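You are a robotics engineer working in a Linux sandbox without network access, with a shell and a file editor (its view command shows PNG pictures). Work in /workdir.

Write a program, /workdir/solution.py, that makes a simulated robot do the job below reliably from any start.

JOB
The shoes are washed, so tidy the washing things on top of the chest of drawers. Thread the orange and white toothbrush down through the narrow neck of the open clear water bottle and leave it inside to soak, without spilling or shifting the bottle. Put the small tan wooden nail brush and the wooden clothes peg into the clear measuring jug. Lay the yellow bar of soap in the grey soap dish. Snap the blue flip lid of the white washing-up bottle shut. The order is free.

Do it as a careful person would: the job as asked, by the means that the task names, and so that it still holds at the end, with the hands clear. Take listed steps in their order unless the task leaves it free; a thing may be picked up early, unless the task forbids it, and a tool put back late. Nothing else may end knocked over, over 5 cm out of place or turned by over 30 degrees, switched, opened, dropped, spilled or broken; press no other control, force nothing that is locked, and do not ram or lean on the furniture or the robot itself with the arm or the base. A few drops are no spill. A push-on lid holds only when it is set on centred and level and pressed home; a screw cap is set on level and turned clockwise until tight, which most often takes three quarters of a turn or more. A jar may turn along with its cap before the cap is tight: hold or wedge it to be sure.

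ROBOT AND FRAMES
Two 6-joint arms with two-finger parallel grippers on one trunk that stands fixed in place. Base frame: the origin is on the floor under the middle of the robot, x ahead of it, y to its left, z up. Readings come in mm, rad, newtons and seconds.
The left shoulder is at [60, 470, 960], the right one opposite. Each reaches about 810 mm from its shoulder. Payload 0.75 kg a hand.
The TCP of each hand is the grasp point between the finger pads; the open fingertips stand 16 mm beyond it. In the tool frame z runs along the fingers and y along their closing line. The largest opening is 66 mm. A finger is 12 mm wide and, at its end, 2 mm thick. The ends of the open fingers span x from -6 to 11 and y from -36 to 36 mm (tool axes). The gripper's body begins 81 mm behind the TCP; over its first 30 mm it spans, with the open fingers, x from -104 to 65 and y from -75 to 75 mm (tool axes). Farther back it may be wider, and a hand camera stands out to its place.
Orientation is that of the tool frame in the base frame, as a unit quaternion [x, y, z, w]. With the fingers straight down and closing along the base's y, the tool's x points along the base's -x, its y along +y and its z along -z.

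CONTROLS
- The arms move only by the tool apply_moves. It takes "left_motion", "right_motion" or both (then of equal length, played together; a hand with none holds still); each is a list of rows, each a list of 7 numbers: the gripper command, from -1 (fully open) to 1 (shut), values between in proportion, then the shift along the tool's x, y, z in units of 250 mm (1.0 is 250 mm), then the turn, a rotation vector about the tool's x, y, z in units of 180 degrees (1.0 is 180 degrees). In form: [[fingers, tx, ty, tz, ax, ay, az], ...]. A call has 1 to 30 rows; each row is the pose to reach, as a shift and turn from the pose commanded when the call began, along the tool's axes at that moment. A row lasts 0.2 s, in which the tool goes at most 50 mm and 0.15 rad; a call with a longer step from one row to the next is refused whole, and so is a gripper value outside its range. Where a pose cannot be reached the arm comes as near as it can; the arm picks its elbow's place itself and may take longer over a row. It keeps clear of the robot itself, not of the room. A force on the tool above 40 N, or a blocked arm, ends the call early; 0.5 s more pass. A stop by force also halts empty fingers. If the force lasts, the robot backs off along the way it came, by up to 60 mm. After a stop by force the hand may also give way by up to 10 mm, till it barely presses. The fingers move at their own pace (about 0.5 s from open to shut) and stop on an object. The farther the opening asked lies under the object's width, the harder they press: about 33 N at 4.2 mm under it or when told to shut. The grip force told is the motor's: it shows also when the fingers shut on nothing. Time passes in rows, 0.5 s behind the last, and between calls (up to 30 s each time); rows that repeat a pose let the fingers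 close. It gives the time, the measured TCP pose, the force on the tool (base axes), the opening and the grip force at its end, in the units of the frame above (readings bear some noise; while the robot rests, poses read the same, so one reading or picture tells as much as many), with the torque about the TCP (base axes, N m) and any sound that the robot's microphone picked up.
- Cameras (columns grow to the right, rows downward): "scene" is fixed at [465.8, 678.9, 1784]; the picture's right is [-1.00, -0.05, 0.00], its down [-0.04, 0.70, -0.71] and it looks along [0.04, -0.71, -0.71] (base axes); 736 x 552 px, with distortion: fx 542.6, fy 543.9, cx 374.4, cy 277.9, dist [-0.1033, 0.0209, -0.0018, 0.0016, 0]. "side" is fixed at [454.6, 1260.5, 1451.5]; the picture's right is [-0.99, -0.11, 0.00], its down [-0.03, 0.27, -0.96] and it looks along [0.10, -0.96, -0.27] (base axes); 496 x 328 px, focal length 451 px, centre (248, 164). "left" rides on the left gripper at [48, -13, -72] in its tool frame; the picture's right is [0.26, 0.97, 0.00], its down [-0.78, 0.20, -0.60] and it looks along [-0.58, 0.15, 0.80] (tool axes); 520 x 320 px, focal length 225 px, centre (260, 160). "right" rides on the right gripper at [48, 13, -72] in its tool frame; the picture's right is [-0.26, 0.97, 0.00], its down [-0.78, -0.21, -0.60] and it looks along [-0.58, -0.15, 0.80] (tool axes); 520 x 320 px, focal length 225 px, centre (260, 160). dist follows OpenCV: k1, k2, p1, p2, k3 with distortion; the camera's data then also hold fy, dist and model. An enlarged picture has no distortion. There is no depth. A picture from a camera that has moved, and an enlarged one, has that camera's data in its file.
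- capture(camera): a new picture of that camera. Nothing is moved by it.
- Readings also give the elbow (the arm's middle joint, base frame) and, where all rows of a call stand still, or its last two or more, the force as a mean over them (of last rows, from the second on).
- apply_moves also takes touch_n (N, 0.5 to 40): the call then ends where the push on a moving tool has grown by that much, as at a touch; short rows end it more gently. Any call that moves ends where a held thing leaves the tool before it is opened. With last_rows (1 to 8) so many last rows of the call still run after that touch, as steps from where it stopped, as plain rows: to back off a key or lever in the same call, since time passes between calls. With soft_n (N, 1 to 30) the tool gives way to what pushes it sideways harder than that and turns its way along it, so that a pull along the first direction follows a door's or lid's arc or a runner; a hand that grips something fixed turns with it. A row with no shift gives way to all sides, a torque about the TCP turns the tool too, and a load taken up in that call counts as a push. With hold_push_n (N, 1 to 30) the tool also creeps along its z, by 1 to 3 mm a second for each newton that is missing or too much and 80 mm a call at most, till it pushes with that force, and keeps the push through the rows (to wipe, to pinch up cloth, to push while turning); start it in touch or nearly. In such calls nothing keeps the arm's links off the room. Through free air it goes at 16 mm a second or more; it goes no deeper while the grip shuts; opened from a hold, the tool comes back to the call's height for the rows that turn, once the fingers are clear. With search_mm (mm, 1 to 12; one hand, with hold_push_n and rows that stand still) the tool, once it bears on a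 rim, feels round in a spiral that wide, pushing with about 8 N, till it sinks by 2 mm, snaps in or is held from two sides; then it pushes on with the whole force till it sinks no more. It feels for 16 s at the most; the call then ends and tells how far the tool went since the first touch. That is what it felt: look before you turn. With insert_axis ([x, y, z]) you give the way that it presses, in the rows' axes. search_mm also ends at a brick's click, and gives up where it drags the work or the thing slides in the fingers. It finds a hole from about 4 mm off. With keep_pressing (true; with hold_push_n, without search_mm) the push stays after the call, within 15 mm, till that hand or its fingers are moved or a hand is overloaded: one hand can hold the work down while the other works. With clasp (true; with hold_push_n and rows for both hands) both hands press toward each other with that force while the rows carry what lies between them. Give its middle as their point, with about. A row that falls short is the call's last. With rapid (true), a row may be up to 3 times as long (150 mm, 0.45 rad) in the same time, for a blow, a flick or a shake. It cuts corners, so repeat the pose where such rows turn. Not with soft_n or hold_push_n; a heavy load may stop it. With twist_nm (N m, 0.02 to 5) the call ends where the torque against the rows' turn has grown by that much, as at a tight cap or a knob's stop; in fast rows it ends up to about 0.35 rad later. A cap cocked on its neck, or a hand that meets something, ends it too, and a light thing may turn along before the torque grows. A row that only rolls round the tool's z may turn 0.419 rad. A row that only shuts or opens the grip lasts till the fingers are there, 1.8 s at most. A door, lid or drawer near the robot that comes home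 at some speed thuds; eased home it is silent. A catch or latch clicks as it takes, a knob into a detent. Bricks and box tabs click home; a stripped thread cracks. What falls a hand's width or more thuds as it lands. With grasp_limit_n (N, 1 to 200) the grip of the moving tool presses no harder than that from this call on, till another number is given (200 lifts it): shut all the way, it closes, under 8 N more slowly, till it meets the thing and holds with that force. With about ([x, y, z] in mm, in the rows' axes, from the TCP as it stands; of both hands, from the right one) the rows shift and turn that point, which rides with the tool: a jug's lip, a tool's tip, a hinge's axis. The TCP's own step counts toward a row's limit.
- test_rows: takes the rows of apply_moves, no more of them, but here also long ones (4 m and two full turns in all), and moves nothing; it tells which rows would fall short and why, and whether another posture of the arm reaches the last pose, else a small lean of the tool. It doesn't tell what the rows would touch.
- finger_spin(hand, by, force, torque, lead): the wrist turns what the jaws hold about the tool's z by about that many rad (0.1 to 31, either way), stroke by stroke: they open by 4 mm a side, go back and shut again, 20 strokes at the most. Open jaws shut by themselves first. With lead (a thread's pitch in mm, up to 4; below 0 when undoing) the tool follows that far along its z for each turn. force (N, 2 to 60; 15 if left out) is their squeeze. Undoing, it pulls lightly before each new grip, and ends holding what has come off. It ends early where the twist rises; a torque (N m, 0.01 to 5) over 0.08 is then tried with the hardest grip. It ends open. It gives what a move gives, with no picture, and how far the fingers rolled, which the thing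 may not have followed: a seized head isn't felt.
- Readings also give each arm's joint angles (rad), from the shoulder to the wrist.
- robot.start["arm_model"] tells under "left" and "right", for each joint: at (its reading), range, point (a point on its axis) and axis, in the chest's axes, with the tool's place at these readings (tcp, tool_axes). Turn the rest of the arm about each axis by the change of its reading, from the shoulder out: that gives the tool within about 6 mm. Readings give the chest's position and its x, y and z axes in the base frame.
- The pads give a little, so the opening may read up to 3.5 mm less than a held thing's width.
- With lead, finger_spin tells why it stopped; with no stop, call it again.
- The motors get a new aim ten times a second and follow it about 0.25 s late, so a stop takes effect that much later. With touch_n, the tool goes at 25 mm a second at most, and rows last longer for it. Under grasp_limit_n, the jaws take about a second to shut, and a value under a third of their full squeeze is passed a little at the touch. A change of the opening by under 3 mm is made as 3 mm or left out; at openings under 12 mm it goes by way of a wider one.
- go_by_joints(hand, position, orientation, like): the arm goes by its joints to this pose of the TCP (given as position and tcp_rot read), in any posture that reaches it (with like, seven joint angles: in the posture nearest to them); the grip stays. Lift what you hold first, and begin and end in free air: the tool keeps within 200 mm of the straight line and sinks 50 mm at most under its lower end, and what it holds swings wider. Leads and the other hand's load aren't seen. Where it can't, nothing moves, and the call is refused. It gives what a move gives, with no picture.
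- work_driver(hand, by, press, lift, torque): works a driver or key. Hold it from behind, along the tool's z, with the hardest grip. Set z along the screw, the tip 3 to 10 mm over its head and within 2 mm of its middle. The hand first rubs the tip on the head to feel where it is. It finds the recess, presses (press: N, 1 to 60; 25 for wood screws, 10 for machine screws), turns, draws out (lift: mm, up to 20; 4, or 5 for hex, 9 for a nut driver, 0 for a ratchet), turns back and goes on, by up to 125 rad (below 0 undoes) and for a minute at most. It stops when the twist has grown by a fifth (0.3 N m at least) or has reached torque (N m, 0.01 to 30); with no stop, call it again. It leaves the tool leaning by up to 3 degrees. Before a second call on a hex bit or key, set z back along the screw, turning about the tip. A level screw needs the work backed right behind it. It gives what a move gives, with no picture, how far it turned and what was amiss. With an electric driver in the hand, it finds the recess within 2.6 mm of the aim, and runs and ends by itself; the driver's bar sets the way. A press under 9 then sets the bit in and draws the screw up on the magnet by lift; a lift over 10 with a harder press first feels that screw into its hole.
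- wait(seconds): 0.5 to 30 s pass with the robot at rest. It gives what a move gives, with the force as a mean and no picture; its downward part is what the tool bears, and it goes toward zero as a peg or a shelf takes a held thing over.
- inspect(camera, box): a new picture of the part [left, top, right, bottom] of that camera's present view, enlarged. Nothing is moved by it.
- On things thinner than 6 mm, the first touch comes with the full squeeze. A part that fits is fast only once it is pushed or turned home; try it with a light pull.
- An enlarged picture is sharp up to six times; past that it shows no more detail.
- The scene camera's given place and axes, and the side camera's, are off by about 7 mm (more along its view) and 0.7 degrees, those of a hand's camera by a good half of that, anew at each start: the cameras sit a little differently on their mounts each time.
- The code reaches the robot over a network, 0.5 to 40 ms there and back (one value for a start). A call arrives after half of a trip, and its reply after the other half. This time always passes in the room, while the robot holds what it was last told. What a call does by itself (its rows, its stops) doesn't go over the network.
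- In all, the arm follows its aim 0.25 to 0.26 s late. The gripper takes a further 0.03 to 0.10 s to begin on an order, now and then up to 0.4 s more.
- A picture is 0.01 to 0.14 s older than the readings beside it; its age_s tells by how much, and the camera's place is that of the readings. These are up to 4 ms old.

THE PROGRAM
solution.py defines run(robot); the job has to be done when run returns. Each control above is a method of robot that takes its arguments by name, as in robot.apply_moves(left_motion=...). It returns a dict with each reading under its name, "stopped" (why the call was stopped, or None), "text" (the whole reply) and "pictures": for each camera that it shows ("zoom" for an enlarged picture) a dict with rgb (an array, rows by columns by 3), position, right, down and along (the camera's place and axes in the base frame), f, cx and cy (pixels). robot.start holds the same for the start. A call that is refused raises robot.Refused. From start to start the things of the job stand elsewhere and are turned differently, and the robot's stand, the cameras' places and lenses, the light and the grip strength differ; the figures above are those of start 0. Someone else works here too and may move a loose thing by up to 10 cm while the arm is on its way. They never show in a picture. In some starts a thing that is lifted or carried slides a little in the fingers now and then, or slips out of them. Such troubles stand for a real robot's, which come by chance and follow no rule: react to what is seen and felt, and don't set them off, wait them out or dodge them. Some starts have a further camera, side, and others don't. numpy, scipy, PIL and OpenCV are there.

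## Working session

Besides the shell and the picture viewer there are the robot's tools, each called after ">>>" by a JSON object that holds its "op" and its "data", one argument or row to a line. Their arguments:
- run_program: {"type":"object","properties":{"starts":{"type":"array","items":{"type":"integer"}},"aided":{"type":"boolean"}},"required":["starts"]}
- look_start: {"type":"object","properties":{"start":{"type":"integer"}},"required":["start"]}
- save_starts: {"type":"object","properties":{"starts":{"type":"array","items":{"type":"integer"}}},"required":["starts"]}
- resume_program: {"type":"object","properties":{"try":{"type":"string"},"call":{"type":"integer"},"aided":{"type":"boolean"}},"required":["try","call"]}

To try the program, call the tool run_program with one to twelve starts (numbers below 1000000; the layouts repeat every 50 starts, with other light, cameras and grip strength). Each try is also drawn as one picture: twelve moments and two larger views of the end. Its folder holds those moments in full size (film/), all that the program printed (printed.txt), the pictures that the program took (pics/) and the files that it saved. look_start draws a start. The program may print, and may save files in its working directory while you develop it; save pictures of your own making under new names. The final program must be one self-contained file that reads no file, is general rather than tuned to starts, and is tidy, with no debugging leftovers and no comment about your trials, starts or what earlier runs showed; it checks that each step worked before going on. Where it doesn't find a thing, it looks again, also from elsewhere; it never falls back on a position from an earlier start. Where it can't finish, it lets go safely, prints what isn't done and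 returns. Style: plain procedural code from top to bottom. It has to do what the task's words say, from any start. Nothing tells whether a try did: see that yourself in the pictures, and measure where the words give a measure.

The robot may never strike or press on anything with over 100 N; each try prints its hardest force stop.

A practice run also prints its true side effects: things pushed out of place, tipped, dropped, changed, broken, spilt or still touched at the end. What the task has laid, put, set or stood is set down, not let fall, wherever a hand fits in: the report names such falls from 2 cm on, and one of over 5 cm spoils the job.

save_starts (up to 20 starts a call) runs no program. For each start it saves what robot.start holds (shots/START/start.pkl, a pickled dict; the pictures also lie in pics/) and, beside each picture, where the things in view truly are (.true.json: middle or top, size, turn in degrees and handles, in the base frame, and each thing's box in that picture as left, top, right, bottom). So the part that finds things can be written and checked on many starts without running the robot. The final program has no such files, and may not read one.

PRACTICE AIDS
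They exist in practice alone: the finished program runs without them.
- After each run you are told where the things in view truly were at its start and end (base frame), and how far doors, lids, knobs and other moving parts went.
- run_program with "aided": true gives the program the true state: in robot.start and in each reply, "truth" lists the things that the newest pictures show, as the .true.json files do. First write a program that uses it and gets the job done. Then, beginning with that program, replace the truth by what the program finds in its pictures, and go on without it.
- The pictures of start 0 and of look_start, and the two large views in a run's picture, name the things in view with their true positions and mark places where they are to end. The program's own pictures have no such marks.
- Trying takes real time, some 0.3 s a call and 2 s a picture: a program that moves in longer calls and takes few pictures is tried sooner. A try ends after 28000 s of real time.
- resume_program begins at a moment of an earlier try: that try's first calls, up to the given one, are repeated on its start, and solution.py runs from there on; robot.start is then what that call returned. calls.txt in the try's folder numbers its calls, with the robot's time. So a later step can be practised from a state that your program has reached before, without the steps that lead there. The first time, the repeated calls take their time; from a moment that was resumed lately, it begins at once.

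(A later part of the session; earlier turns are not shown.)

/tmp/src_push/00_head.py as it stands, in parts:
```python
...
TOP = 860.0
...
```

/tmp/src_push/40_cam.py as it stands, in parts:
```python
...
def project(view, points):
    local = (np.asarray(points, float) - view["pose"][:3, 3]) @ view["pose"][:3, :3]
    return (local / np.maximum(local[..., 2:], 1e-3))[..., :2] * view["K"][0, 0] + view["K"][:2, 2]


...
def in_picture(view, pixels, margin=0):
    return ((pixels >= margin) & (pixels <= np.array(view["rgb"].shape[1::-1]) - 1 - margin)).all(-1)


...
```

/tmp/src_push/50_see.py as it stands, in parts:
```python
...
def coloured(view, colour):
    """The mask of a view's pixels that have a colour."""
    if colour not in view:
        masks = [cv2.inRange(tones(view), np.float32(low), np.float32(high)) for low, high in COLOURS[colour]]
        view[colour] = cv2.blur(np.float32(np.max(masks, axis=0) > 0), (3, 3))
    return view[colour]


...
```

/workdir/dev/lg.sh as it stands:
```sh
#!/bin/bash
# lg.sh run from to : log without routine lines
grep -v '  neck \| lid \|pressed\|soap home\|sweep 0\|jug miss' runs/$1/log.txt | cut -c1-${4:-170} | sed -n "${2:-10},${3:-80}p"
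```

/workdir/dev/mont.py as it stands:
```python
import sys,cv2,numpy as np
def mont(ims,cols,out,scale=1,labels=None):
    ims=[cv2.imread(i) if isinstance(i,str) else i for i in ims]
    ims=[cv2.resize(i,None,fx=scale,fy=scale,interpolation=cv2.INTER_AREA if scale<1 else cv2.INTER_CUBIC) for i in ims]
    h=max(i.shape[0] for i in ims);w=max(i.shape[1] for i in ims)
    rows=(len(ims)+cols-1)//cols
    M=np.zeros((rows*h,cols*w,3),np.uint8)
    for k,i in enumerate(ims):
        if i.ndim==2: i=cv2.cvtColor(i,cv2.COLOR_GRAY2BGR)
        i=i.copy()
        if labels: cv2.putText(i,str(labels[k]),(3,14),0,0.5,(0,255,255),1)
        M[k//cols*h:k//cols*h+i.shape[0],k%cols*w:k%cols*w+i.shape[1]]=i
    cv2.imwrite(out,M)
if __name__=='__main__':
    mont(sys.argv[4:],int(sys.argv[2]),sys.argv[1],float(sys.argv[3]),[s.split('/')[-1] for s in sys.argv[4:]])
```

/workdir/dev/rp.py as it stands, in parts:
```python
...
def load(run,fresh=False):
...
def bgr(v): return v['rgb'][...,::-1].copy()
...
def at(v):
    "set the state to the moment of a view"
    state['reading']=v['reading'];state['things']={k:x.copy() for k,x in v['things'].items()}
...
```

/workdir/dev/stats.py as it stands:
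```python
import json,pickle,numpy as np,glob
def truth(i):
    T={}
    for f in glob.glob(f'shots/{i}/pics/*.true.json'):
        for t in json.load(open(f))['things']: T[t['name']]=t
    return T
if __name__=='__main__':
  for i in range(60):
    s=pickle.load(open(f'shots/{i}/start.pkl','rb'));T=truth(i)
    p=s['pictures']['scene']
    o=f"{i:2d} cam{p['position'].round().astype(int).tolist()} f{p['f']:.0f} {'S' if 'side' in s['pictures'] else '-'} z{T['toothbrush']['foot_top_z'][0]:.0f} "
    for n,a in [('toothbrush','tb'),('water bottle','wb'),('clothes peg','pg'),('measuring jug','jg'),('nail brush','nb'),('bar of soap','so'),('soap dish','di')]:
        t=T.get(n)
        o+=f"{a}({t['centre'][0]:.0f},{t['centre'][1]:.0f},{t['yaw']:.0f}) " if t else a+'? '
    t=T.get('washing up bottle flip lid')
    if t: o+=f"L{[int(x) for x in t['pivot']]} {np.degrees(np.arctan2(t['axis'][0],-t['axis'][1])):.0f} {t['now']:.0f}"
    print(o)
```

```bash
cd /workdir; dev/lg.sh 025_start48 10 140 190
```

```text
[47 109s] --- soap direct 6 right
[53 124s] sight soap [ 386.7 -301.1    0. ] 101 plain 0 support 1.81 3
[55 131s] grasp miss [-0.5 -0.3 -0.2] skew 0
[57 134s] bring soap cost 1 [ 510.1 -316.2  892.5]
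[58 137s] STAGED soap 0.68 [ 465.9 -307.    65.9]
The soap slipped out of the fingers.
[86 194s] sight soap [ 439.1 -302.7    0. ] 68 plain 0 support 1.81 10
[92 194s] --- soap direct inf None
[92 194s] soap regrasp 17 inf None
[92 194s] push soap 18 right (array([ 13. , 100.2]), array([ 0.1,  0. , -1. ])) ([439.0, -299.0, 875.0], -113.0, 0)
[99 226s] sight soap [ 436.5 -300.4    0. ] 66 plain 0 support 1.42 3
[107 239s] sight soap [ 462.4 -219.3    0. ] 52 plain 0 support 2.60 3
[107 239s] pushed ([461.0, -216.0, 875.0], -127.0, 0)
[116 252s] --- soap direct 23 right
[122 266s] sight soap [ 462.7 -218.8    0. ] 52 plain 0 support 2.67 3
[125 272s] grasp miss [-0.6  0.2  0.9] skew -0
[127 276s] bring soap cost 4 [ 505.9 -333.7  893.7]
[128 280s] stop right stopped in row 7 (right hand): the held thing left the tool; the commanded  q3 1.27
The right arm was stopped in row 7 (right hand): the held thing left the tool; the commanded pose is now the measured one
The soap slipped out of the fingers.
[155 340s] sight soap [ 381.7 -258.     0. ] 13 plain 0 support 1.98 10
[161 340s] --- soap direct 6 right
[167 356s] sight soap [ 382. -258.    0.] 12 plain 0 support 2.29 3
[169 362s] grasp miss [-1.   0.1  1. ] skew -0
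[171 365s] stop right stopped in row 5 (right hand): the held thing left the tool; the commanded  q3 1.49
The right arm was stopped in row 5 (right hand): the held thing left the tool; the commanded pose is now the measured one
The soap slipped out of the fingers.
[197 418s] sight soap [ 381.5 -259.4    0. ] 13 plain 0 support 1.96 10
[203 418s] --- peg direct 70 left
[203 418s] peg regrasp 77 0 left
[211 444s] sight peg [428.6 166.4   0. ] 157 plain 0 support 2.42 3
The peg isn't where it was seen before.
[221 464s] --- peg direct 65 left
[221 464s] peg regrasp 77 0 left
[228 489s] sight peg [428.6 166.8   0. ] 157 plain 0 support 2.79 3
[230 495s] grasp miss [ 0.1 -1.1  0.1] skew -0
[232 498s] bring peg cost 63 [ 660.9  179.  1007.5]
[233 505s] STAGED peg 0.69 [588.1 159.4 221.2]
   # 234 apply_moves {'heard': 'thud'}
The peg slipped out of the fingers.
[261 565s] sight peg [342.3 113.5   0. ] 59 plain 0 support 0.42 10
[262 565s] filling jug 1.7 1.0
[268 565s] --- nail brush direct 46 left
[268 565s] nail brush regrasp 61 0 left
[275 604s] sight nail brush [350.2  77.8   0. ] 59 plain 0 support 2.00 3
[278 611s] grasp miss [-0.1 -0.2 -0.2] skew 0
[280 613s] bring nail brush cost 47 [ 672.2  170.9 1007.5]
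[281 617s] STAGED nail brush 0.25 [429.   89.7  89.7]
The nail brush slipped out of the fingers.
[310 680s] sight nail brush [425.8  78.5   0. ] 29 on its side 0 support 0.62 10
[311 680s] filling jug 2.1 1.0
[317 699s] sight jug [666.7 173.7   0. ] 90 plain 0 support 1.18 3
[320 699s] filling jug 0.0 3.0
[349 759s] sight nail brush [425.8  78.4   0. ] 29 on its side 0 support 0.65 10
[350 759s] filling jug 1.8 1.0
[356 778s] sight jug [667.1 174.    0. ] 90 plain 0 support 1.14 3
[359 778s] filling jug 0.0 3.0
[388 838s] sight nail brush [425.8  78.5   0. ] 29 on its side 0 support 0.62 10
[389 838s] filling jug 1.2 1.0
[395 857s] sight jug [667.2 173.6   0. ] 90 plain 0 support 1.19 3
[398 857s] filling jug 0.0 3.0
[427 916s] sight nail brush [425.8  78.5   0. ] 29 on its side 0 support 0.62 10
[428 916s] filling jug 1.7 1.0
[434 934s] sight jug [666.9 173.7   0. ] 90 plain 0 support 1.18 3
[437 934s] filling jug 0.0 3.0
[446 950s] --- toothbrush direct 31 left
[446 950s] toothbrush regrasp 22 2 left
[452 967s] sight toothbrush [491.7  47.2   0. ] -110 plain 0 support 2.30 3
[454 974s] grasp miss [0.2 0.1 1.1] skew -0
[456 976s] lay down toothbrush [425.3 -76.9 877.6] 0.0
[470 997s] --- toothbrush direct 7 right
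[476 1019s] sight toothbrush [ 444.7 -112.6    0. ] -61 plain 0 support 1.68 2
[479 1026s] grasp miss [-0.4  0.2 -0. ] skew 0
[481 1029s] bring toothbrush cost 7 [ 589.7  -49.  1090.9]
[482 1032s] STAGED toothbrush 0.27 [465.1 -71.2 151.4]
The toothbrush slipped out of the fingers.
[491 1052s] filling water bottle 0.0 1.0
[497 1064s] sight water bottle [595.1 -39.4   0. ] 0 plain 0 support 1.47 3
[500 1064s] filling water bottle 0.0 3.0
[529 1119s] sight toothbrush [467.7 -80.    0. ] -62 plain 0 support 2.46 10
[529 1119s] --- toothbrush direct 10 right
[535 1136s] sight toothbrush [468.1 -80.3   0. ] -62 plain 0 support 1.63 2
[538 1142s] grasp miss [-1.  -0.2  0.8] skew 0
[540 1145s] bring toothbrush cost 8 [ 589.3  -51.3 1093.8]
[544 1154s] sight water bottle [595.6 -38.7   0. ] 0 plain 0 support 0.77 2
[546 1154s] hold toothbrush [-0.3 -0.2 -4.2] [-3.  14.   0.2] support 0.82 2 w 13.2
[546 1154s] bring toothbrush cost 2 [ 587.6  -54.1 1088.3]
[550 1161s] sight water bottle [595.1 -40.    0. ] 0 plain 0 support 1.02 2
[552 1161s] hold toothbrush [ 4.5 -0.1  1.6] [-2.5  1.   0.1] support 1.04 2 w 12.6
[554 1161s] hold toothbrush [-1.6 -0.1  0.7] [-1.8  0.4 -0. ] support 0.97 2 w 12.6
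[564 1171s] enter True 0.9,-1.7,12.2 -0.8,-1.3,9.7 -0.6,-0.8,7.2 -0.3,-0.9,1.9 -0.4,-1.1,1.1 0.4,-0.9,-3.5 0.4,-1.0,-7.0 0.3,-1.3,-10.8
[573 1187s] down 1,-1,-2 0,-1,1 -0,-0,-1 -1,2,1 -1,0,0 0,0,0 -1,-1,2 -0,-0,1 -1,0,2
[577 1190s] filling water bottle 15.6 1.2
[587 1203s] filling jug 1.5 1.0
[593 1223s] sight jug [667.6 173.2   0. ] 90 plain 0 support 1.22 3
[596 1223s] filling jug 0.0 3.0
[599 1223s] filling water bottle 10.4 2.3
[608 1240s] --- soap direct 6 right
[614 1252s] sight soap [ 381.9 -260.1    0. ] 12 plain 0 support 2.04 3
[620 1261s] grasp miss [ 1.6 -0.7  0.2] skew -0
[622 1264s] bring soap cost 5 [ 511.1 -316.3  889.5]
[627 1272s] sight dish [ 513.9 -310.1    0. ] 67 plain 0 support 0.75 3
[630 1272s] hold soap [-0.3  0.  -0.8] [ 2.6  0.3 -0.1] support 1.40 3 w 53.2
[667 1333s] sight peg [428.1 113.    0. ] 29 plain 0 support 0.44 10
[668 1333s] filling jug 1.8 1.0
[694 1374s] sight nail brush [426.1  78.3   0. ] 29 on its side 0 support 0.62 10
[695 1374s] filling jug 1.7 1.0
[701 1393s] sight jug [667.5 173.5   0. ] 90 plain 0 support 1.18 3
[704 1393s] filling jug 0.0 3.0
[733 1452s] sight nail brush [426.1  78.3   0. ] 29 on its side 0 support 0.62 10
[734 1452s] filling jug 1.4 1.0
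[740 1470s] sight jug [667.4 173.4   0. ] 90 plain 0 support 1.22 3
[743 1470s] filling jug 0.0 3.0
[772 1528s] sight nail brush [426.1  78.3   0. ] 29 on its side 0 support 0.62 10
[773 1528s] filling jug 1.5 1.0
[779 1546s] sight jug [667.5 173.4   0. ] 90 plain 0 support 1.22 3
[782 1546s] filling jug 0.0 3.0
[811 1604s] sight nail brush [426.1  78.3   0. ] 29 on its side 0 support 0.62 10
[812 1604s] filling jug 1.5 1.0
[818 1622s] sight jug [667.6 173.6   0. ] 90 plain 0 support 1.21 3
[821 1622s] filling jug 0.0 3.0
[831 1638s] filling water bottle 24.5 1.0
[833 1638s] filling jug 1.4 1.0
[839 1657s] sight jug [667.5 173.5   0. ] 90 plain 0 support 1.22 3
[842 1657s] filling jug 0.0 3.0
[871 1716s] sight peg [428.1 113.1   0. ] 29 plain 0 support 0.44 10
[872 1716s] filling jug 1.4 1.0
[878 1734s] sight jug [667.2 173.3   0. ] 90 plain 0 support 1.23 3
[881 1734s] filling jug 0.0 3.0
[910 1792s] sight peg [428.2 113.1   0. ] 29 plain 0 support 0.44 10
[911 1792s] filling jug 1.9 1.0
```

```bash
cd /workdir; for r in runs/020_* runs/025_*; do echo $r $(grep 'filling jug' $r/log.txt | awk '{printf "%s/%s ", $5, $6}' | cut -c1-200); done; cat dev/rp.py; cat src/50_see.py
```

```text
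runs/020_start220 22.2/2.8 78.3/2.0 272.9/1.0 272.9/1.0
runs/020_start222 5.6/2.0 98.6/2.0 215.8/1.0 216.8/1.0
runs/020_start223 25.4/2.8 47.2/2.0 151.8/1.0 152.1/1.0
runs/020_start224 7.6/2.0 66.4/2.0 120.2/1.0 118.4/1.0
runs/020_start225 20.1/2.0 55.1/1.0 54.5/1.0 54.7/1.0
runs/020_start227 16.2/2.7 105.4/1.9 276.4/1.0 276.3/1.0
runs/020_start228 30.3/1.9 134.2/2.0 243.0/1.0 243.8/1.0
runs/020_start229 15.0/2.6 226.2/2.0 252.3/1.0 252.1/1.0 250.8/1.0 250.9/1.0
runs/020_start230 13.7/2.0 97.0/1.7 109.1/1.0 109.4/1.0
runs/020_start231 11.6/1.8 151.0/1.5 269.5/1.0 269.7/1.0 270.0/1.0 269.9/1.0 270.3/1.0 270.4/1.0
runs/020_start232 24.4/1.9 179.0/1.5 308.0/1.0 306.4/1.0
runs/020_start234 19.0/2.9 240.5/1.6 273.5/1.0 273.4/1.0
runs/025_start35 26.9/2.8 50.9/1.0 51.6/1.0 51.1/1.0
runs/025_start36 32.4/2.0 148.1/2.0 45.0/2.0 45.7/2.0
runs/025_start38 42.0/1.5 104.4/1.3 122.2/1.0 122.9/1.0
runs/025_start43 6.0/2.0 89.3/1.4 295.8/1.0 295.2/1.0
runs/025_start45 17.7/2.0 188.8/2.0 290.9/1.0 290.2/1.0
runs/025_start46 2.3/1.4 138.2/1.9 228.7/1.0 228.4/1.0
runs/025_start48 1.7/1.0 2.1/1.0 0.0/3.0 1.8/1.0 0.0/3.0 1.2/1.0 0.0/3.0 1.7/1.0 0.0/3.0 1.5/1.0 0.0/3.0 1.8/1.0 1.7/1.0 0.0/3.0 1.4/1.0 0.0/3.0 1.5/1.0 0.0/3.0 1.5/1.0 0.0/3.0 1.4/1.0 0.0/3.0 1.4/1.0 0.0/3.0 1.9/1.0
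runs/025_start49 8.6/2.0 54.5/2.0 272.6/1.0 273.4/1.0 271.0/1.0 272.4/1.0 272.8/1.0 272.9/1.0
"offline replay helpers: from rp import *"
import sys,glob,pickle,os,time
os.environ['OMP_NUM_THREADS']='1';os.environ['OPENBLAS_NUM_THREADS']='1'
sys.path.insert(0,'/workdir/dev');os.chdir('/workdir')
for _f in sorted(glob.glob('/workdir/src/*.py')): exec(compile(open(_f).read(),_f,'exec'))
from mont import mont
from stats import truth
np.set_printoptions(precision=1,suppress=True,linewidth=200,legacy='1.25')
class _R: pass
for _f in glob.glob("v/[ab].png"): os.remove(_f)
def last(k=1): return sorted(glob.glob('runs/*'))[-k]
def load(run,fresh=False):
    if not run.startswith('runs'): run=glob.glob('runs/*'+run)[-1] if not os.path.exists('runs/'+run) else 'runs/'+run
    d=pickle.load(open(run+'/dev.pkl','rb'));state.clear();state.update(d['state'])
    pics=[p for p in sorted(glob.glob(run+'/pics/*.png'),key=lambda p:int(os.path.basename(p).split('_')[0])) if not os.path.basename(p).startswith('000')]
    V=d['views']
    for v,p in zip(V,pics[-len(V):]): v['rgb']=cv2.imread(p)[...,::-1].copy();v['file']=p
    r=_R();r.start=pickle.load(open('shots/0/start.pkl','rb'));state['robot']=r;state['reading']=V[-1]['reading'];state['log']=d['log']
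    state['grain']={}
    if fresh: state.update(errors={c:0*s for c,s in ERROR_SIZES.items()},matches=[],wood={})
    if len(state['errors']['left'])==12: state['errors']={c:0*s for c,s in ERROR_SIZES.items()}
    if not fresh and os.path.exists(run+'/fix.pkl'): state.update(pickle.load(open(run+'/fix.pkl','rb')))
    for v in V: placed(v)
    return V
def bgr(v): return v['rgb'][...,::-1].copy()
def dots(im,v,P,c=(0,255,0),r=1):
    for u in project(v,np.reshape(P,(-1,3))):
        if np.abs(u).max()<5000: cv2.circle(im,(int(u[0]*8),int(u[1]*8)),int(r*8),c,-1,cv2.LINE_AA,3)
    return im
def shot(i):
    "state from a saved start; gives the undistorted whole scene view"
    r=_R();r.start=pickle.load(open(f'shots/{i}/start.pkl','rb'));state.clear()
    state.update(robot=r,reading=r.start,errors={c:0*s for c,s in ERROR_SIZES.items()},wood={},grain={},matches=[],things={})
    state['mounts']={c:mount(c,r.start['pictures'][c]) for c in ERROR_SIZES}
    p=r.start['pictures']['scene'];v=make_view('scene',p)
    K=v['K'].copy();K[1,1]=p['fy'];v['rgb']=cv2.undistort(v['rgb'],K,np.array(p['dist']),None,v['K']);return v
def plane(v,o,a,b,ar,br,s,step=10,lab=20):
    "view rectified onto the plane o + a*u + b*w (w up), with a mm grid"
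    U,W=np.meshgrid(np.arange(ar[0],ar[1],1/s),np.arange(br[1],br[0],-1/s))
    px=project(v,o+U[...,None]*a+W[...,None]*b).astype(np.float32)
    im=cv2.remap(bgr(v),px[...,0],px[...,1],cv2.INTER_LINEAR)
    for u in range(-(-ar[0]//step)*step,ar[1],step):
        for w in range(-(-br[0]//step)*step,br[1],step):
            x,y=int((u-ar[0])*s),int((br[1]-w)*s);cv2.circle(im,(x,y),1,(0,255,0) if u and w else (0,0,255),-1)
            if u%lab==0: cv2.putText(im,str(u),(x-8,im.shape[0]-3),0,.35,(0,255,255))
            if w%lab==0: cv2.putText(im,str(w),(1,y+3),0,.35,(0,255,255))
    return im
def tp(v,n):
    t=v['truth'][n];return frame([*t['centre'][:2],t['foot_top_z'][0]],turn(2,np.radians(t['yaw'])))
def at(v):
    "set the state to the moment of a view"
    state['reading']=v['reading'];state['things']={k:x.copy() for k,x in v['things'].items()}
D=print
def TR(n): return ''
# ---------------------------------------------------------------- finding things

# Ranges of brightness, redness and yellowness against the wood, as lowest and highest values.
COLOURS = {
    "yellow": [((-0.2, -0.24, 0.24), (2, -0.05, 0.75)), ((0.3, -0.42, 0.07), (2, -0.18, 0.75))],
    "gold": [((-0.3, -0.22, 0.5), (2, 0.12, 4))],
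    "tan": [((-0.4, -0.07, 0.08), (2, 0.14, 0.5)), ((0.3, -0.3, 0.06), (2, 0, 0.22))],
    "orange": [((-0.4, 0.14, 0.12), (2, 0.75, 1.2))],
    "veiled tan": [((-0.6, -0.25, 0.03), (2, -0.08, 0.5)), ((-0.6, -0.08, 0.08), (2, 0.14, 0.5))],
    "veiled orange": [((-0.4, 0.05, 0.05), (2, 0.75, 1.2))],
    "white": [((0.3, -0.33, -0.26), (2, -0.12, -0.03))],
    "grey": [((-0.45, -0.33, -0.26), (0.6, -0.19, -0.15))],
    "blue": [((-2, -3, -3), (0.6, -0.38, -0.4))],
    "hazy": [((-0.25, -0.235, -0.13), (0.42, -0.06, 0))],
    "pale": [((-0.3, -1.5, -0.2), (2, -0.07, 0.02)), ((-1, -2, 0), (0.6, -0.3, 1))],
    "black": [((-5, -0.42, -0.3), (-0.4, -0.13, 0.1))],
}


def slab(corner, levels):
    """Points of a stack of rounded rectangles, each given by height, half length and half width."""
    rings = []
    for z, length, width in levels:
        radius = min(corner, width)
        arc = circle(radius, z) @ turn(2, 0.098)
        rings.append(arc + np.sign(arc) * [length - radius, width - radius, 0])
    return np.vstack(rings)


def drum(*levels):
    """Points of a round solid, from heights and radii."""
    return np.vstack([circle(radius, z) for z, radius in levels])


def rod(*stations):
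    """Points of a rod along x, from x, height of the axis, half width and half height at its stations."""
    return np.vstack([np.roll(circle(1, 0, 16), 1, 1) * [0, width, height] + [x, 0, z] for x, z, width, height in stations])


def flip_lid(degrees):
    """Points of the washing-up bottle's lid when it is open by an angle."""
    return (drum((205, 20), (213, 20), (215, 18)) - HINGE) @ turn(1, np.radians(degrees)) + HINGE


HINGE = np.array([-20.0, 0.0, 207.0])
MOUTH = np.array([0.0, 0.0, 213.0])
DISH_FLOOR = 8.5
BRISTLES = slab(2, [(7.2, 13, 4.6), (16.3, 13, 4.6)]) + [79, 0, 0]
# The convex, coloured parts of each thing in its own frame.
PARTS = {
    "soap": [("yellow", slab(22, [(15.5 + side * z, length, width) for side in (-1, 1) for z, length, width in [
        (4.3, 43.4, 27.8), (8.6, 42.5, 26), (12.3, 39.7, 21), (14.8, 35.4, 13), (15.6, 30.6, 4)]]))],
    "nail brush": [("tan", slab(12, [(14, 44, 14.5), (18, 47.5, 18), (30, 47.5, 18), (34, 44, 14.5)]))],
    "peg": [("tan", slab(1, [(0, 36, 6), (10, 36, 6)]))],
    "toothbrush": [("orange", rod((-71, 5.2, 6.8, 4.2), (-40, 5.4, 8, 5.4), (-0.8, 5.3, 5.3, 4.1))),
                   ("white", rod((0, 5.3, 5.2, 3.8), (54, 4.5, 3.4, 2.4))),
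                   ("white", np.vstack([rod((64, 4.4, 5.8, 2.4), (89, 4.4, 6, 2.4), (95, 4.4, 2, 1.5)), BRISTLES]))],
    "dish": [("grey", slab(25, [(22, 61.7, 44.3), (23.5, 61.7, 44.3)]))],
    "jug": [("hazy", drum((0, 48), (4, 50))), ("pale", drum((0, 49), (145, 60)))],
    "water bottle": [("gold", drum((197.2, 15.1), (199, 15.4), (201.5, 14.7))), ("pale", drum((0, 27), (8, 32))),
                     ("pale", drum((8, 32), (140, 32)))],
    "washing-up bottle": [("blue", drum((191, 20.5), (205, 20.5))), ("blue", flip_lid(150)),
                          ("pale", slab(20, [(0, 20, 37), (8, 23, 40), (165, 23, 40)]))],
    "cap": [("gold", drum((0, 16), (13, 15.5)))],
}


def coloured(view, colour):
    """The mask of a view's pixels that have a colour."""
    if colour not in view:
        masks = [cv2.inRange(tones(view), np.float32(low), np.float32(high)) for low, high in COLOURS[colour]]
        view[colour] = cv2.blur(np.float32(np.max(masks, axis=0) > 0), (3, 3))
    return view[colour]


def mark_bristles(view, place):
    """Add a mask to the view of what is pale blue and speckled like the toothbrush's bristles."""
    size = int(1.5 * view["K"][0, 0] / np.linalg.norm(place - view["pose"][:3, 3])) * 2 + 3
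    disc = cv2.getStructuringElement(cv2.MORPH_ELLIPSE, (size, size))
    grey = cv2.GaussianBlur(np.float32(view["rgb"][..., 1]), (0, 0), size / 14)
    speckle = cv2.morphologyEx(grey, cv2.MORPH_CLOSE, disc) - cv2.morphologyEx(grey, cv2.MORPH_OPEN, disc)
    blueness = -tones(view)[..., 1:].sum(2)
    mask = (blueness + np.minimum(speckle, 14) / 280 > 0.445) & (blueness < 0.75) & (grey > 65)
    view["bristle"] = cv2.blur(cv2.morphologyEx(np.float32(mask), cv2.MORPH_CLOSE, disc), (3, 3))


def colour_map(views, colour, height):
    """For each place at a height over the chest, in steps of 3 mm, the share of views that show the colour."""
    total = 0
    for view in views:
        stack = np.dstack([coloured(view, colour), 1 - coloured(view, "black")])
        total = total + from_above(view, stack, shifted(view["pose"], -height * UP), state["top"][0], TOP_SIZE, 3)
    return total[..., 0] / np.maximum(total[..., 1], 0.6 + 0.15 * sum(view["camera"] in HANDS for view in views))


def stencil(points):
    """Weights that reward colour within a part's footprint and, unless the part is tall, punish it just outside."""
    inside = np.zeros((81, 81), np.float32)
    cv2.fillConvexPoly(inside, cv2.convexHull(np.int32(16 * (points[:, 1::-1] / 3 + 40))), 1, shift=4)
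    band = cv2.dilate(inside, np.ones((9, 9))) - cv2.dilate(inside, np.ones((3, 3)))
    return inside / inside.sum() - band / band.sum() * (np.ptp(points[:, 2]) < 50)


def search(name, parts, views):
    """The free place and the turn in which the views best show a thing's colours."""
    yaws = np.radians(np.arange(0, 360, 5) if name in GRIPS or name == "dish" else [0])
    scores = 1
    for colour, points in parts:
        seen = colour_map(views, colour, points[:, 2].mean())
        match = [cv2.filter2D(seen, -1, stencil(points @ turn(2, -yaw)), borderType=cv2.BORDER_CONSTANT) for yaw in yaws]
        scores = scores * np.maximum(match, 0.01) ** (1 / len(parts))
    places = grid(range(0, TOP_SIZE[0], 3), range(0, TOP_SIZE[1], 3), [0]) + [*state["top"][0], TOP]
    free = room_distance(places + 5 * UP, (name, "top", "dish")) > 0
    if name in state["things"]:
        free &= np.linalg.norm(places - state["things"][name][:3, 3], axis=1) < 130
    yaw, place = divmod((scores.reshape(len(yaws), -1) * free).argmax(), len(places))
    return frame(places[place], turn(2, yaws[yaw]))


def with_handle(jug, views):
    """The jug's pose turned to where its handle veils the wood."""
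    poses = frame(jug[:3, 3], turn(2, np.radians(np.arange(0, 360, 5))))
    handle = spread(poses, grid([96], [-6, 0, 6], range(40, 131, 10)))
    score = sum((sample(coloured(view, "hazy") - 3 * np.float32(bare_wood(view)), project(view, handle))).mean(1)
                for view in views)
    return poses[score.argmax()]


def sample(image, pixels):
    pixels = np.float32(np.clip(pixels, -9, 9999))
    return cv2.remap(image, pixels[..., 0], pixels[..., 1], cv2.INTER_LINEAR)


def outline(view, pose, points, count=48):
    """Evenly spread points of a part that lie on its outline in a view, with the outward normals there."""
    pixels = project(view, apply(pose, points))
    hull = cv2.convexHull(np.float32(pixels), returnPoints=False)[:, 0]
    hull = np.r_[hull, hull[0]]
    sides = np.diff(pixels[hull], axis=0) + 1e-9
    along = np.r_[0, np.cumsum(np.linalg.norm(sides, axis=1))]
    marks = (np.arange(count) + 0.5) * along[-1] / count
    spots = np.stack([np.interp(marks, along, column) for column in points[hull].T], 1)
    return spots, unit(sides[np.searchsorted(along, marks) - 1, ::-1] * [1, -1])


def edges(view, pose, colour, points, reach):
    """Where a part's colour ends within reach of its expected outline: points, normals, pixels, mm per pixel."""
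    spots, normals = outline(view, pose, points)
    scale = max((apply(pose, points.mean(0)) - view["pose"][:3, 3]) @ view["pose"][:3, 2], 30) / view["K"][0, 0]
    steps = np.linspace(-1, 1, 25) * max(reach / scale, 3.5)
    expected = project(view, apply(pose, spots))
    probes = expected[:, None] + steps[:, None] * normals[:, None]
    inside = sample(coloured(view, colour), probes)
    ending = np.cumsum(inside - 0.5, axis=1).argmax(1)
    profile = inside[..., None] if colour == "bristle" else sample(np.float32(view["rgb"]), probes)
    change = (np.gradient(profile, axis=1) ** 2).sum(2) + 1e-6
    change *= np.abs(steps - steps[ending, None]) < max(2.5, steps[14])
    found = expected + normals * (change @ steps / change.sum(1))[:, None]
    good = (ending > 1) & (ending < 22) & in_picture(view, probes).all(1)
    good &= sample(coloured(view, "black"), (found + 3 * normals)[None])[0] < 0.5
    return spots[good], normals[good], found[good], scale


def outline_misses(pose, pairs):
    """How far, in mm, the found edges lie from the outlines of the thing in a pose."""
    return np.concatenate([((project(view, apply(pose, spots)) - found) * normals).sum(1) * scale / (0.6 + 0.5 * scale)
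                           for view, spots, normals, found, scale in pairs])


def fit(parts, views, pose, freedom=(20, 20, 0, 0, 0, 0.3), reaches=(9, 5, 3)):
    """Fit a pose to the outlines in the views; gives it and how many whole outlines bear it out.

    The freedom tells how far the pose may shift and turn, in its own axes.
    """
    start, change = pose, np.zeros(6)
    for reach in reaches:
        pairs = [(view, *edges(view, pose, colour, points, reach)) for view in views for colour, points in parts]
        for _ in range(5):
            trials = (change + np.vstack([np.eye(6) * 1e-4, np.zeros(6)])) * freedom
            *slopes, misses = [outline_misses(start @ frame(trial[:3], rotation(trial[3:])), pairs) for trial in trials]
            J = (np.array(slopes) - misses).T * 1e4
            weights = 1 / (1 + (misses * 4 / reach) ** 2)
            change -= np.linalg.solve(J.T * weights @ J + np.eye(6), J.T * weights @ misses + change)
        pose = start @ frame((change * freedom)[:3], rotation((change * freedom)[3:]))
    return pose, (np.abs(misses) < 1.5).sum() / (48 * len(parts))
```

```bash
cd /workdir; dev/lg.sh 025_start49 10 200 190 | grep -n -A70 'STAGED toothbrush' | cut -c1-190 | head -100
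```

```text
67:[370 670s] STAGED toothbrush 0.42 [527.1  -3.7 270.9]
68-   # 371 apply_moves {'heard': 'thud'}
69-The toothbrush slipped out of the fingers.
70-[380 689s] filling water bottle 0.0 1.8
71-[385 698s] sight water bottle [543.4  15.8   0. ] 0 plain 0 support 1.72 3
72-[388 698s] filling water bottle 0.0 3.0
73-[414 742s] sight toothbrush [642.6 -67.4   0. ] -13 plain 0 support 2.72 10
74-[414 742s] --- toothbrush direct inf None
75-[414 742s] toothbrush regrasp 21 26 right
76-[420 758s] sight toothbrush [642.  -67.8   0. ] -14 plain 0 support 1.68 3
77-[426 769s] grasp miss [1.2 0.5 2.9] skew 45
78-[427 770s] bad width 0.0
79-[437 785s] --- toothbrush direct inf None
80-[437 785s] toothbrush regrasp 21 26 right
81-[443 803s] sight toothbrush [640.  -62.9   0. ] -3 plain 0 support 1.58 3
82-The toothbrush isn't where it was seen before.
83-[453 818s] filling jug 272.6 1.0
84-[454 818s] filling jug 273.4 1.0
85-[460 818s] --- toothbrush direct inf None
86-[460 818s] toothbrush regrasp 21 22 right
87-[467 841s] sight toothbrush [639.3 -62.    0. ] -2 plain 0 support 1.86 3
88-[469 848s] grasp miss [-0.2  1.3  0.2] skew 30
89-[471 851s] stop right stopped in row 5 (right hand): the held thing left the tool; the commanded  q3 1.20
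90-The right arm was stopped in row 5 (right hand): the held thing left the tool; the commanded pose is now the measured one
91-The toothbrush slipped out of the fingers.
92-[477 854s] filling water bottle 0.0 1.1
93-[482 861s] sight water bottle [536.7  15.2   0. ] 0 plain 0 support 1.70 3
94-[485 861s] filling water bottle 0.0 3.0
95-[494 873s] sight cap [637.   70.3   0. ] 0 plain 0 support 0.10 6
96-[512 904s] sight toothbrush [633.7 -15.2   0. ] 28 plain 0 support 3.12 10
97-[512 904s] --- toothbrush direct inf None
98-[512 904s] toothbrush regrasp 20 20 right
99-[518 904s] sight cap [636.7  66.9   0. ] 0 plain 0 support 0.08 6
100-[518 904s] --- toothbrush direct inf None
101-[518 904s] toothbrush regrasp 20 20 right
102-[524 904s] sight cap [636.7  71.4   0. ] 0 plain 0 support 0.17 6
103-[524 904s] --- toothbrush direct inf None
104-[524 904s] toothbrush regrasp 20 20 right
105-[524 904s] push toothbrush inf None None ([637.0, -16.0, 868.0], 28.0, 0)
106-[530 904s] sight cap [637.1  71.    0. ] 0 plain 0 support 0.15 6
107-[532 904s] filling jug 271.0 1.0
108-[533 904s] filling jug 272.4 1.0
109-[539 904s] sight cap [636.8  71.9   0. ] 0 plain 0 support 0.10 6
110-[539 904s] --- toothbrush direct inf None
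111-[539 904s] toothbrush regrasp 20 20 right
112-[545 904s] sight cap [636.7  70.2   0. ] 0 plain 0 support 0.12 6
113-[545 904s] --- toothbrush direct inf None
114-[545 904s] toothbrush regrasp 20 20 right
115-[551 904s] sight jug [681.  175.8   0. ] -100 plain 0 support 0.34 6
116-[554 944s] sight jug [679.4 175.8   0. ] -100 plain 0 support 0.88 2
117-[554 944s] sight cap [636.6  73.    0. ] 0 plain 0 support 0.10 6
118-[554 944s] --- toothbrush direct inf None
119-[554 944s] toothbrush regrasp 20 20 right
120-[554 944s] push toothbrush inf None None ([637.0, -16.0, 868.0], 28.0, 0)
121-[561 953s] sight jug [679.9 176.2   0. ] -100 plain 0 support 0.38 6
122-[564 959s] sight jug [679.4 176.    0. ] -100 plain 0 support 0.83 2
123-[564 959s] sight cap [636.8  72.4   0. ] 0 plain 0 support 0.17 6
124-[564 959s] --- toothbrush direct inf None
125-[564 959s] toothbrush regrasp 20 20 right
126-[571 966s] sight cap [636.9  72.    0. ] 0 plain 0 support 0.17 6
127-[573 966s] filling jug 272.8 1.0
128-[574 966s] filling jug 272.9 1.0
129-Not done: toothbrush
```

```bash
cd /workdir; cat > /tmp/a.py <<'E'
import sys;sys.path.insert(0,'dev')
from rp import *
V=load('025_start48')
idx=[i for i,v in enumerate(V) if 286<=int(os.path.basename(v['file']).split('_')[0])<=310]
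print([(i,os.path.basename(V[i]['file'])) for i in idx])
print(V[0].keys())
E
python3 /tmp/a.py; ls runs/025_start48/pics | sed -n 100,135p; sed -n 280,312p runs/025_start48/calls.txt | cut -c1-100; cat dev/mont.py
```

```text
[(117, '286_right.png'), (118, '289_left.png'), (119, '292_right.png'), (120, '297_left.png'), (121, '300_zoom.png'), (122, '301_zoom.png'), (123, '302_zoom.png'), (124, '303_zoom.png'), (125, '304_zoom.png'), (126, '305_zoom.png'), (127, '306_zoom.png')]
dict_keys(['camera', 'K', 'pose', 'n', 'truth', 'things', 'tool', 'errors', 'held', 'wood', 'reading', 'by', 'rgb', 'file'])
1013_zoom.png
1014_zoom.json
1014_zoom.png
1015_zoom.json
1015_zoom.png
1016_zoom.json
1016_zoom.png
1017_zoom.json
1017_zoom.png
1018_zoom.json
1018_zoom.png
1019_zoom.json
1019_zoom.png
1020_zoom.json
1020_zoom.png
1021_zoom.json
1021_zoom.png
1022_zoom.json
1022_zoom.png
1024_right.json
1024_right.png
1027_left.json
1027_left.png
1030_right.json
1030_right.png
1034_left.json
1034_left.png
1037_zoom.json
1037_zoom.png
1042_zoom.json
1042_zoom.png
1043_zoom.json
1043_zoom.png
1044_zoom.json
1044_zoom.png
1045_zoom.json
280 613.3 s apply_moves
281 616.7 s apply_moves
282 617.8 s apply_moves
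283 618.8 s apply_moves
284 620.1 s apply_moves
285 625.7 s apply_moves
286 629.5 s apply_moves
287 634.0 s apply_moves
288 635.1 s apply_moves
289 636.3 s apply_moves
290 640.3 s apply_moves
291 640.4 s inspect
292 640.4 s inspect
293 640.5 s inspect
294 640.5 s inspect
295 640.5 s inspect
296 640.6 s inspect
297 645.2 s apply_moves
298 645.3 s capture
299 649.3 s apply_moves
300 652.8 s apply_moves
301 652.8 s capture
302 655.8 s apply_moves
303 660.6 s apply_moves
304 660.6 s capture
305 665.0 s apply_moves
306 671.0 s apply_moves
307 672.7 s apply_moves
308 672.8 s capture
309 678.0 s apply_moves
310 679.7 s apply_moves
311 681.7 s inspect
312 687.7 s apply_moves
import sys,cv2,numpy as np
def mont(ims,cols,out,scale=1,labels=None):
    ims=[cv2.imread(i) if isinstance(i,str) else i for i in ims]
    ims=[cv2.resize(i,None,fx=scale,fy=scale,interpolation=cv2.INTER_AREA if scale<1 else cv2.INTER_CUBIC) for i in ims]
    h=max(i.shape[0] for i in ims);w=max(i.shape[1] for i in ims)
    rows=(len(ims)+cols-1)//cols
    M=np.zeros((rows*h,cols*w,3),np.uint8)
    for k,i in enumerate(ims):
        if i.ndim==2: i=cv2.cvtColor(i,cv2.COLOR_GRAY2BGR)
        i=i.copy()
        if labels: cv2.putText(i,str(labels[k]),(3,14),0,0.5,(0,255,255),1)
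        M[k//cols*h:k//cols*h+i.shape[0],k%cols*w:k%cols*w+i.shape[1]]=i
    cv2.imwrite(out,M)
if __name__=='__main__':
    mont(sys.argv[4:],int(sys.argv[2]),sys.argv[1],float(sys.argv[3]),[s.split('/')[-1] for s in sys.argv[4:]])
```

```bash
cd /workdir; cat > /tmp/a.py <<'E'
import sys;sys.path.insert(0,'dev')
from rp import *
V=load('025_start48')
W=[v for v in V if 291<=v['n']<=310]
print([(v['n'],v['camera']) for v in W])
at(W[-1]);print({k:(t['centre'],t.get('yaw'),t.get('size')) for k,t in W[0]['truth'].items()})
def crop(v,P,r,s=300):
    u=project(v,np.array(P,float));d=(P-v['pose'][:3,3])@v['pose'][:3,2];h=r*v['K'][0,0]/d
    M=np.array([[s/2/h,0,s/2-u[0]*s/2/h],[0,s/2/h,s/2-u[1]*s/2/h]])
    im=bgr(v);m=(coloured(v,'tan')*255).astype(np.uint8)
    return cv2.warpAffine(im,M,(s,s),flags=cv2.INTER_CUBIC),cv2.warpAffine(m,M,(s,s))
ims=[]
for P in ([422,81,TOP+15],[625,-6,TOP+5]):
    P=np.array(P,float)
    sc=[v for v in W if v['camera']=='scene' and in_picture(v,project(v,P))][:1]
    c=[crop(v,P,75,260) for v in sc+[v for v in W if v['camera']!='scene']]
    ims+=[a for a,b in c]+[b for a,b in c]
mont(ims,5,'v/a.png')
E
python3 /tmp/a.py
```

```text
[(291, 'scene'), (292, 'scene'), (293, 'scene'), (294, 'scene'), (295, 'scene'), (296, 'scene'), (298, 'right'), (301, 'left'), (304, 'right'), (308, 'left')]
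{'toothbrush': ([488.0, 52.0, 868.0], -109.0, [190.0, 15.0, 17.0]), 'water bottle': ([592.0, -34.0, 966.0], 125.0, [64.0, 64.0, 213.0]), 'clothes peg': ([625.0, -6.0, 865.0], 138.0, [72.0, 12.0, 10.0]), 'measuring jug': ([665.0, 193.0, 932.0], 80.0, [173.0, 120.0, 145.0]), 'nail brush': ([422.0, 81.0, 878.0], 30.0, [95.0, 36.0, 34.0]), 'washing up bottle flip lid': ([600.0, -300.0, 1074.0], None, None), 'bar of soap': ([381.0, -257.0, 875.0], 12.0, [87.0, 57.0, 30.0]), 'soap dish': ([513.0, -307.0, 872.0], 68.0, [125.0, 90.0, 24.0]), 'washing up bottle': ([640.0, -300.0, 963.0], 90.0, [80.0, 46.0, 205.0]), 'light switch rocker': ([736.0, -480.0, 1243.0], None, None), 'top chest drawer': ([464.0, -50.0, 733.0], None, None), 'lid': ([700.0, -50.0, 866.0], 90.0, [32.0, 32.0, 13.0]), 'second chest drawer': ([464.0, -50.0, 555.0], None, None)}
```

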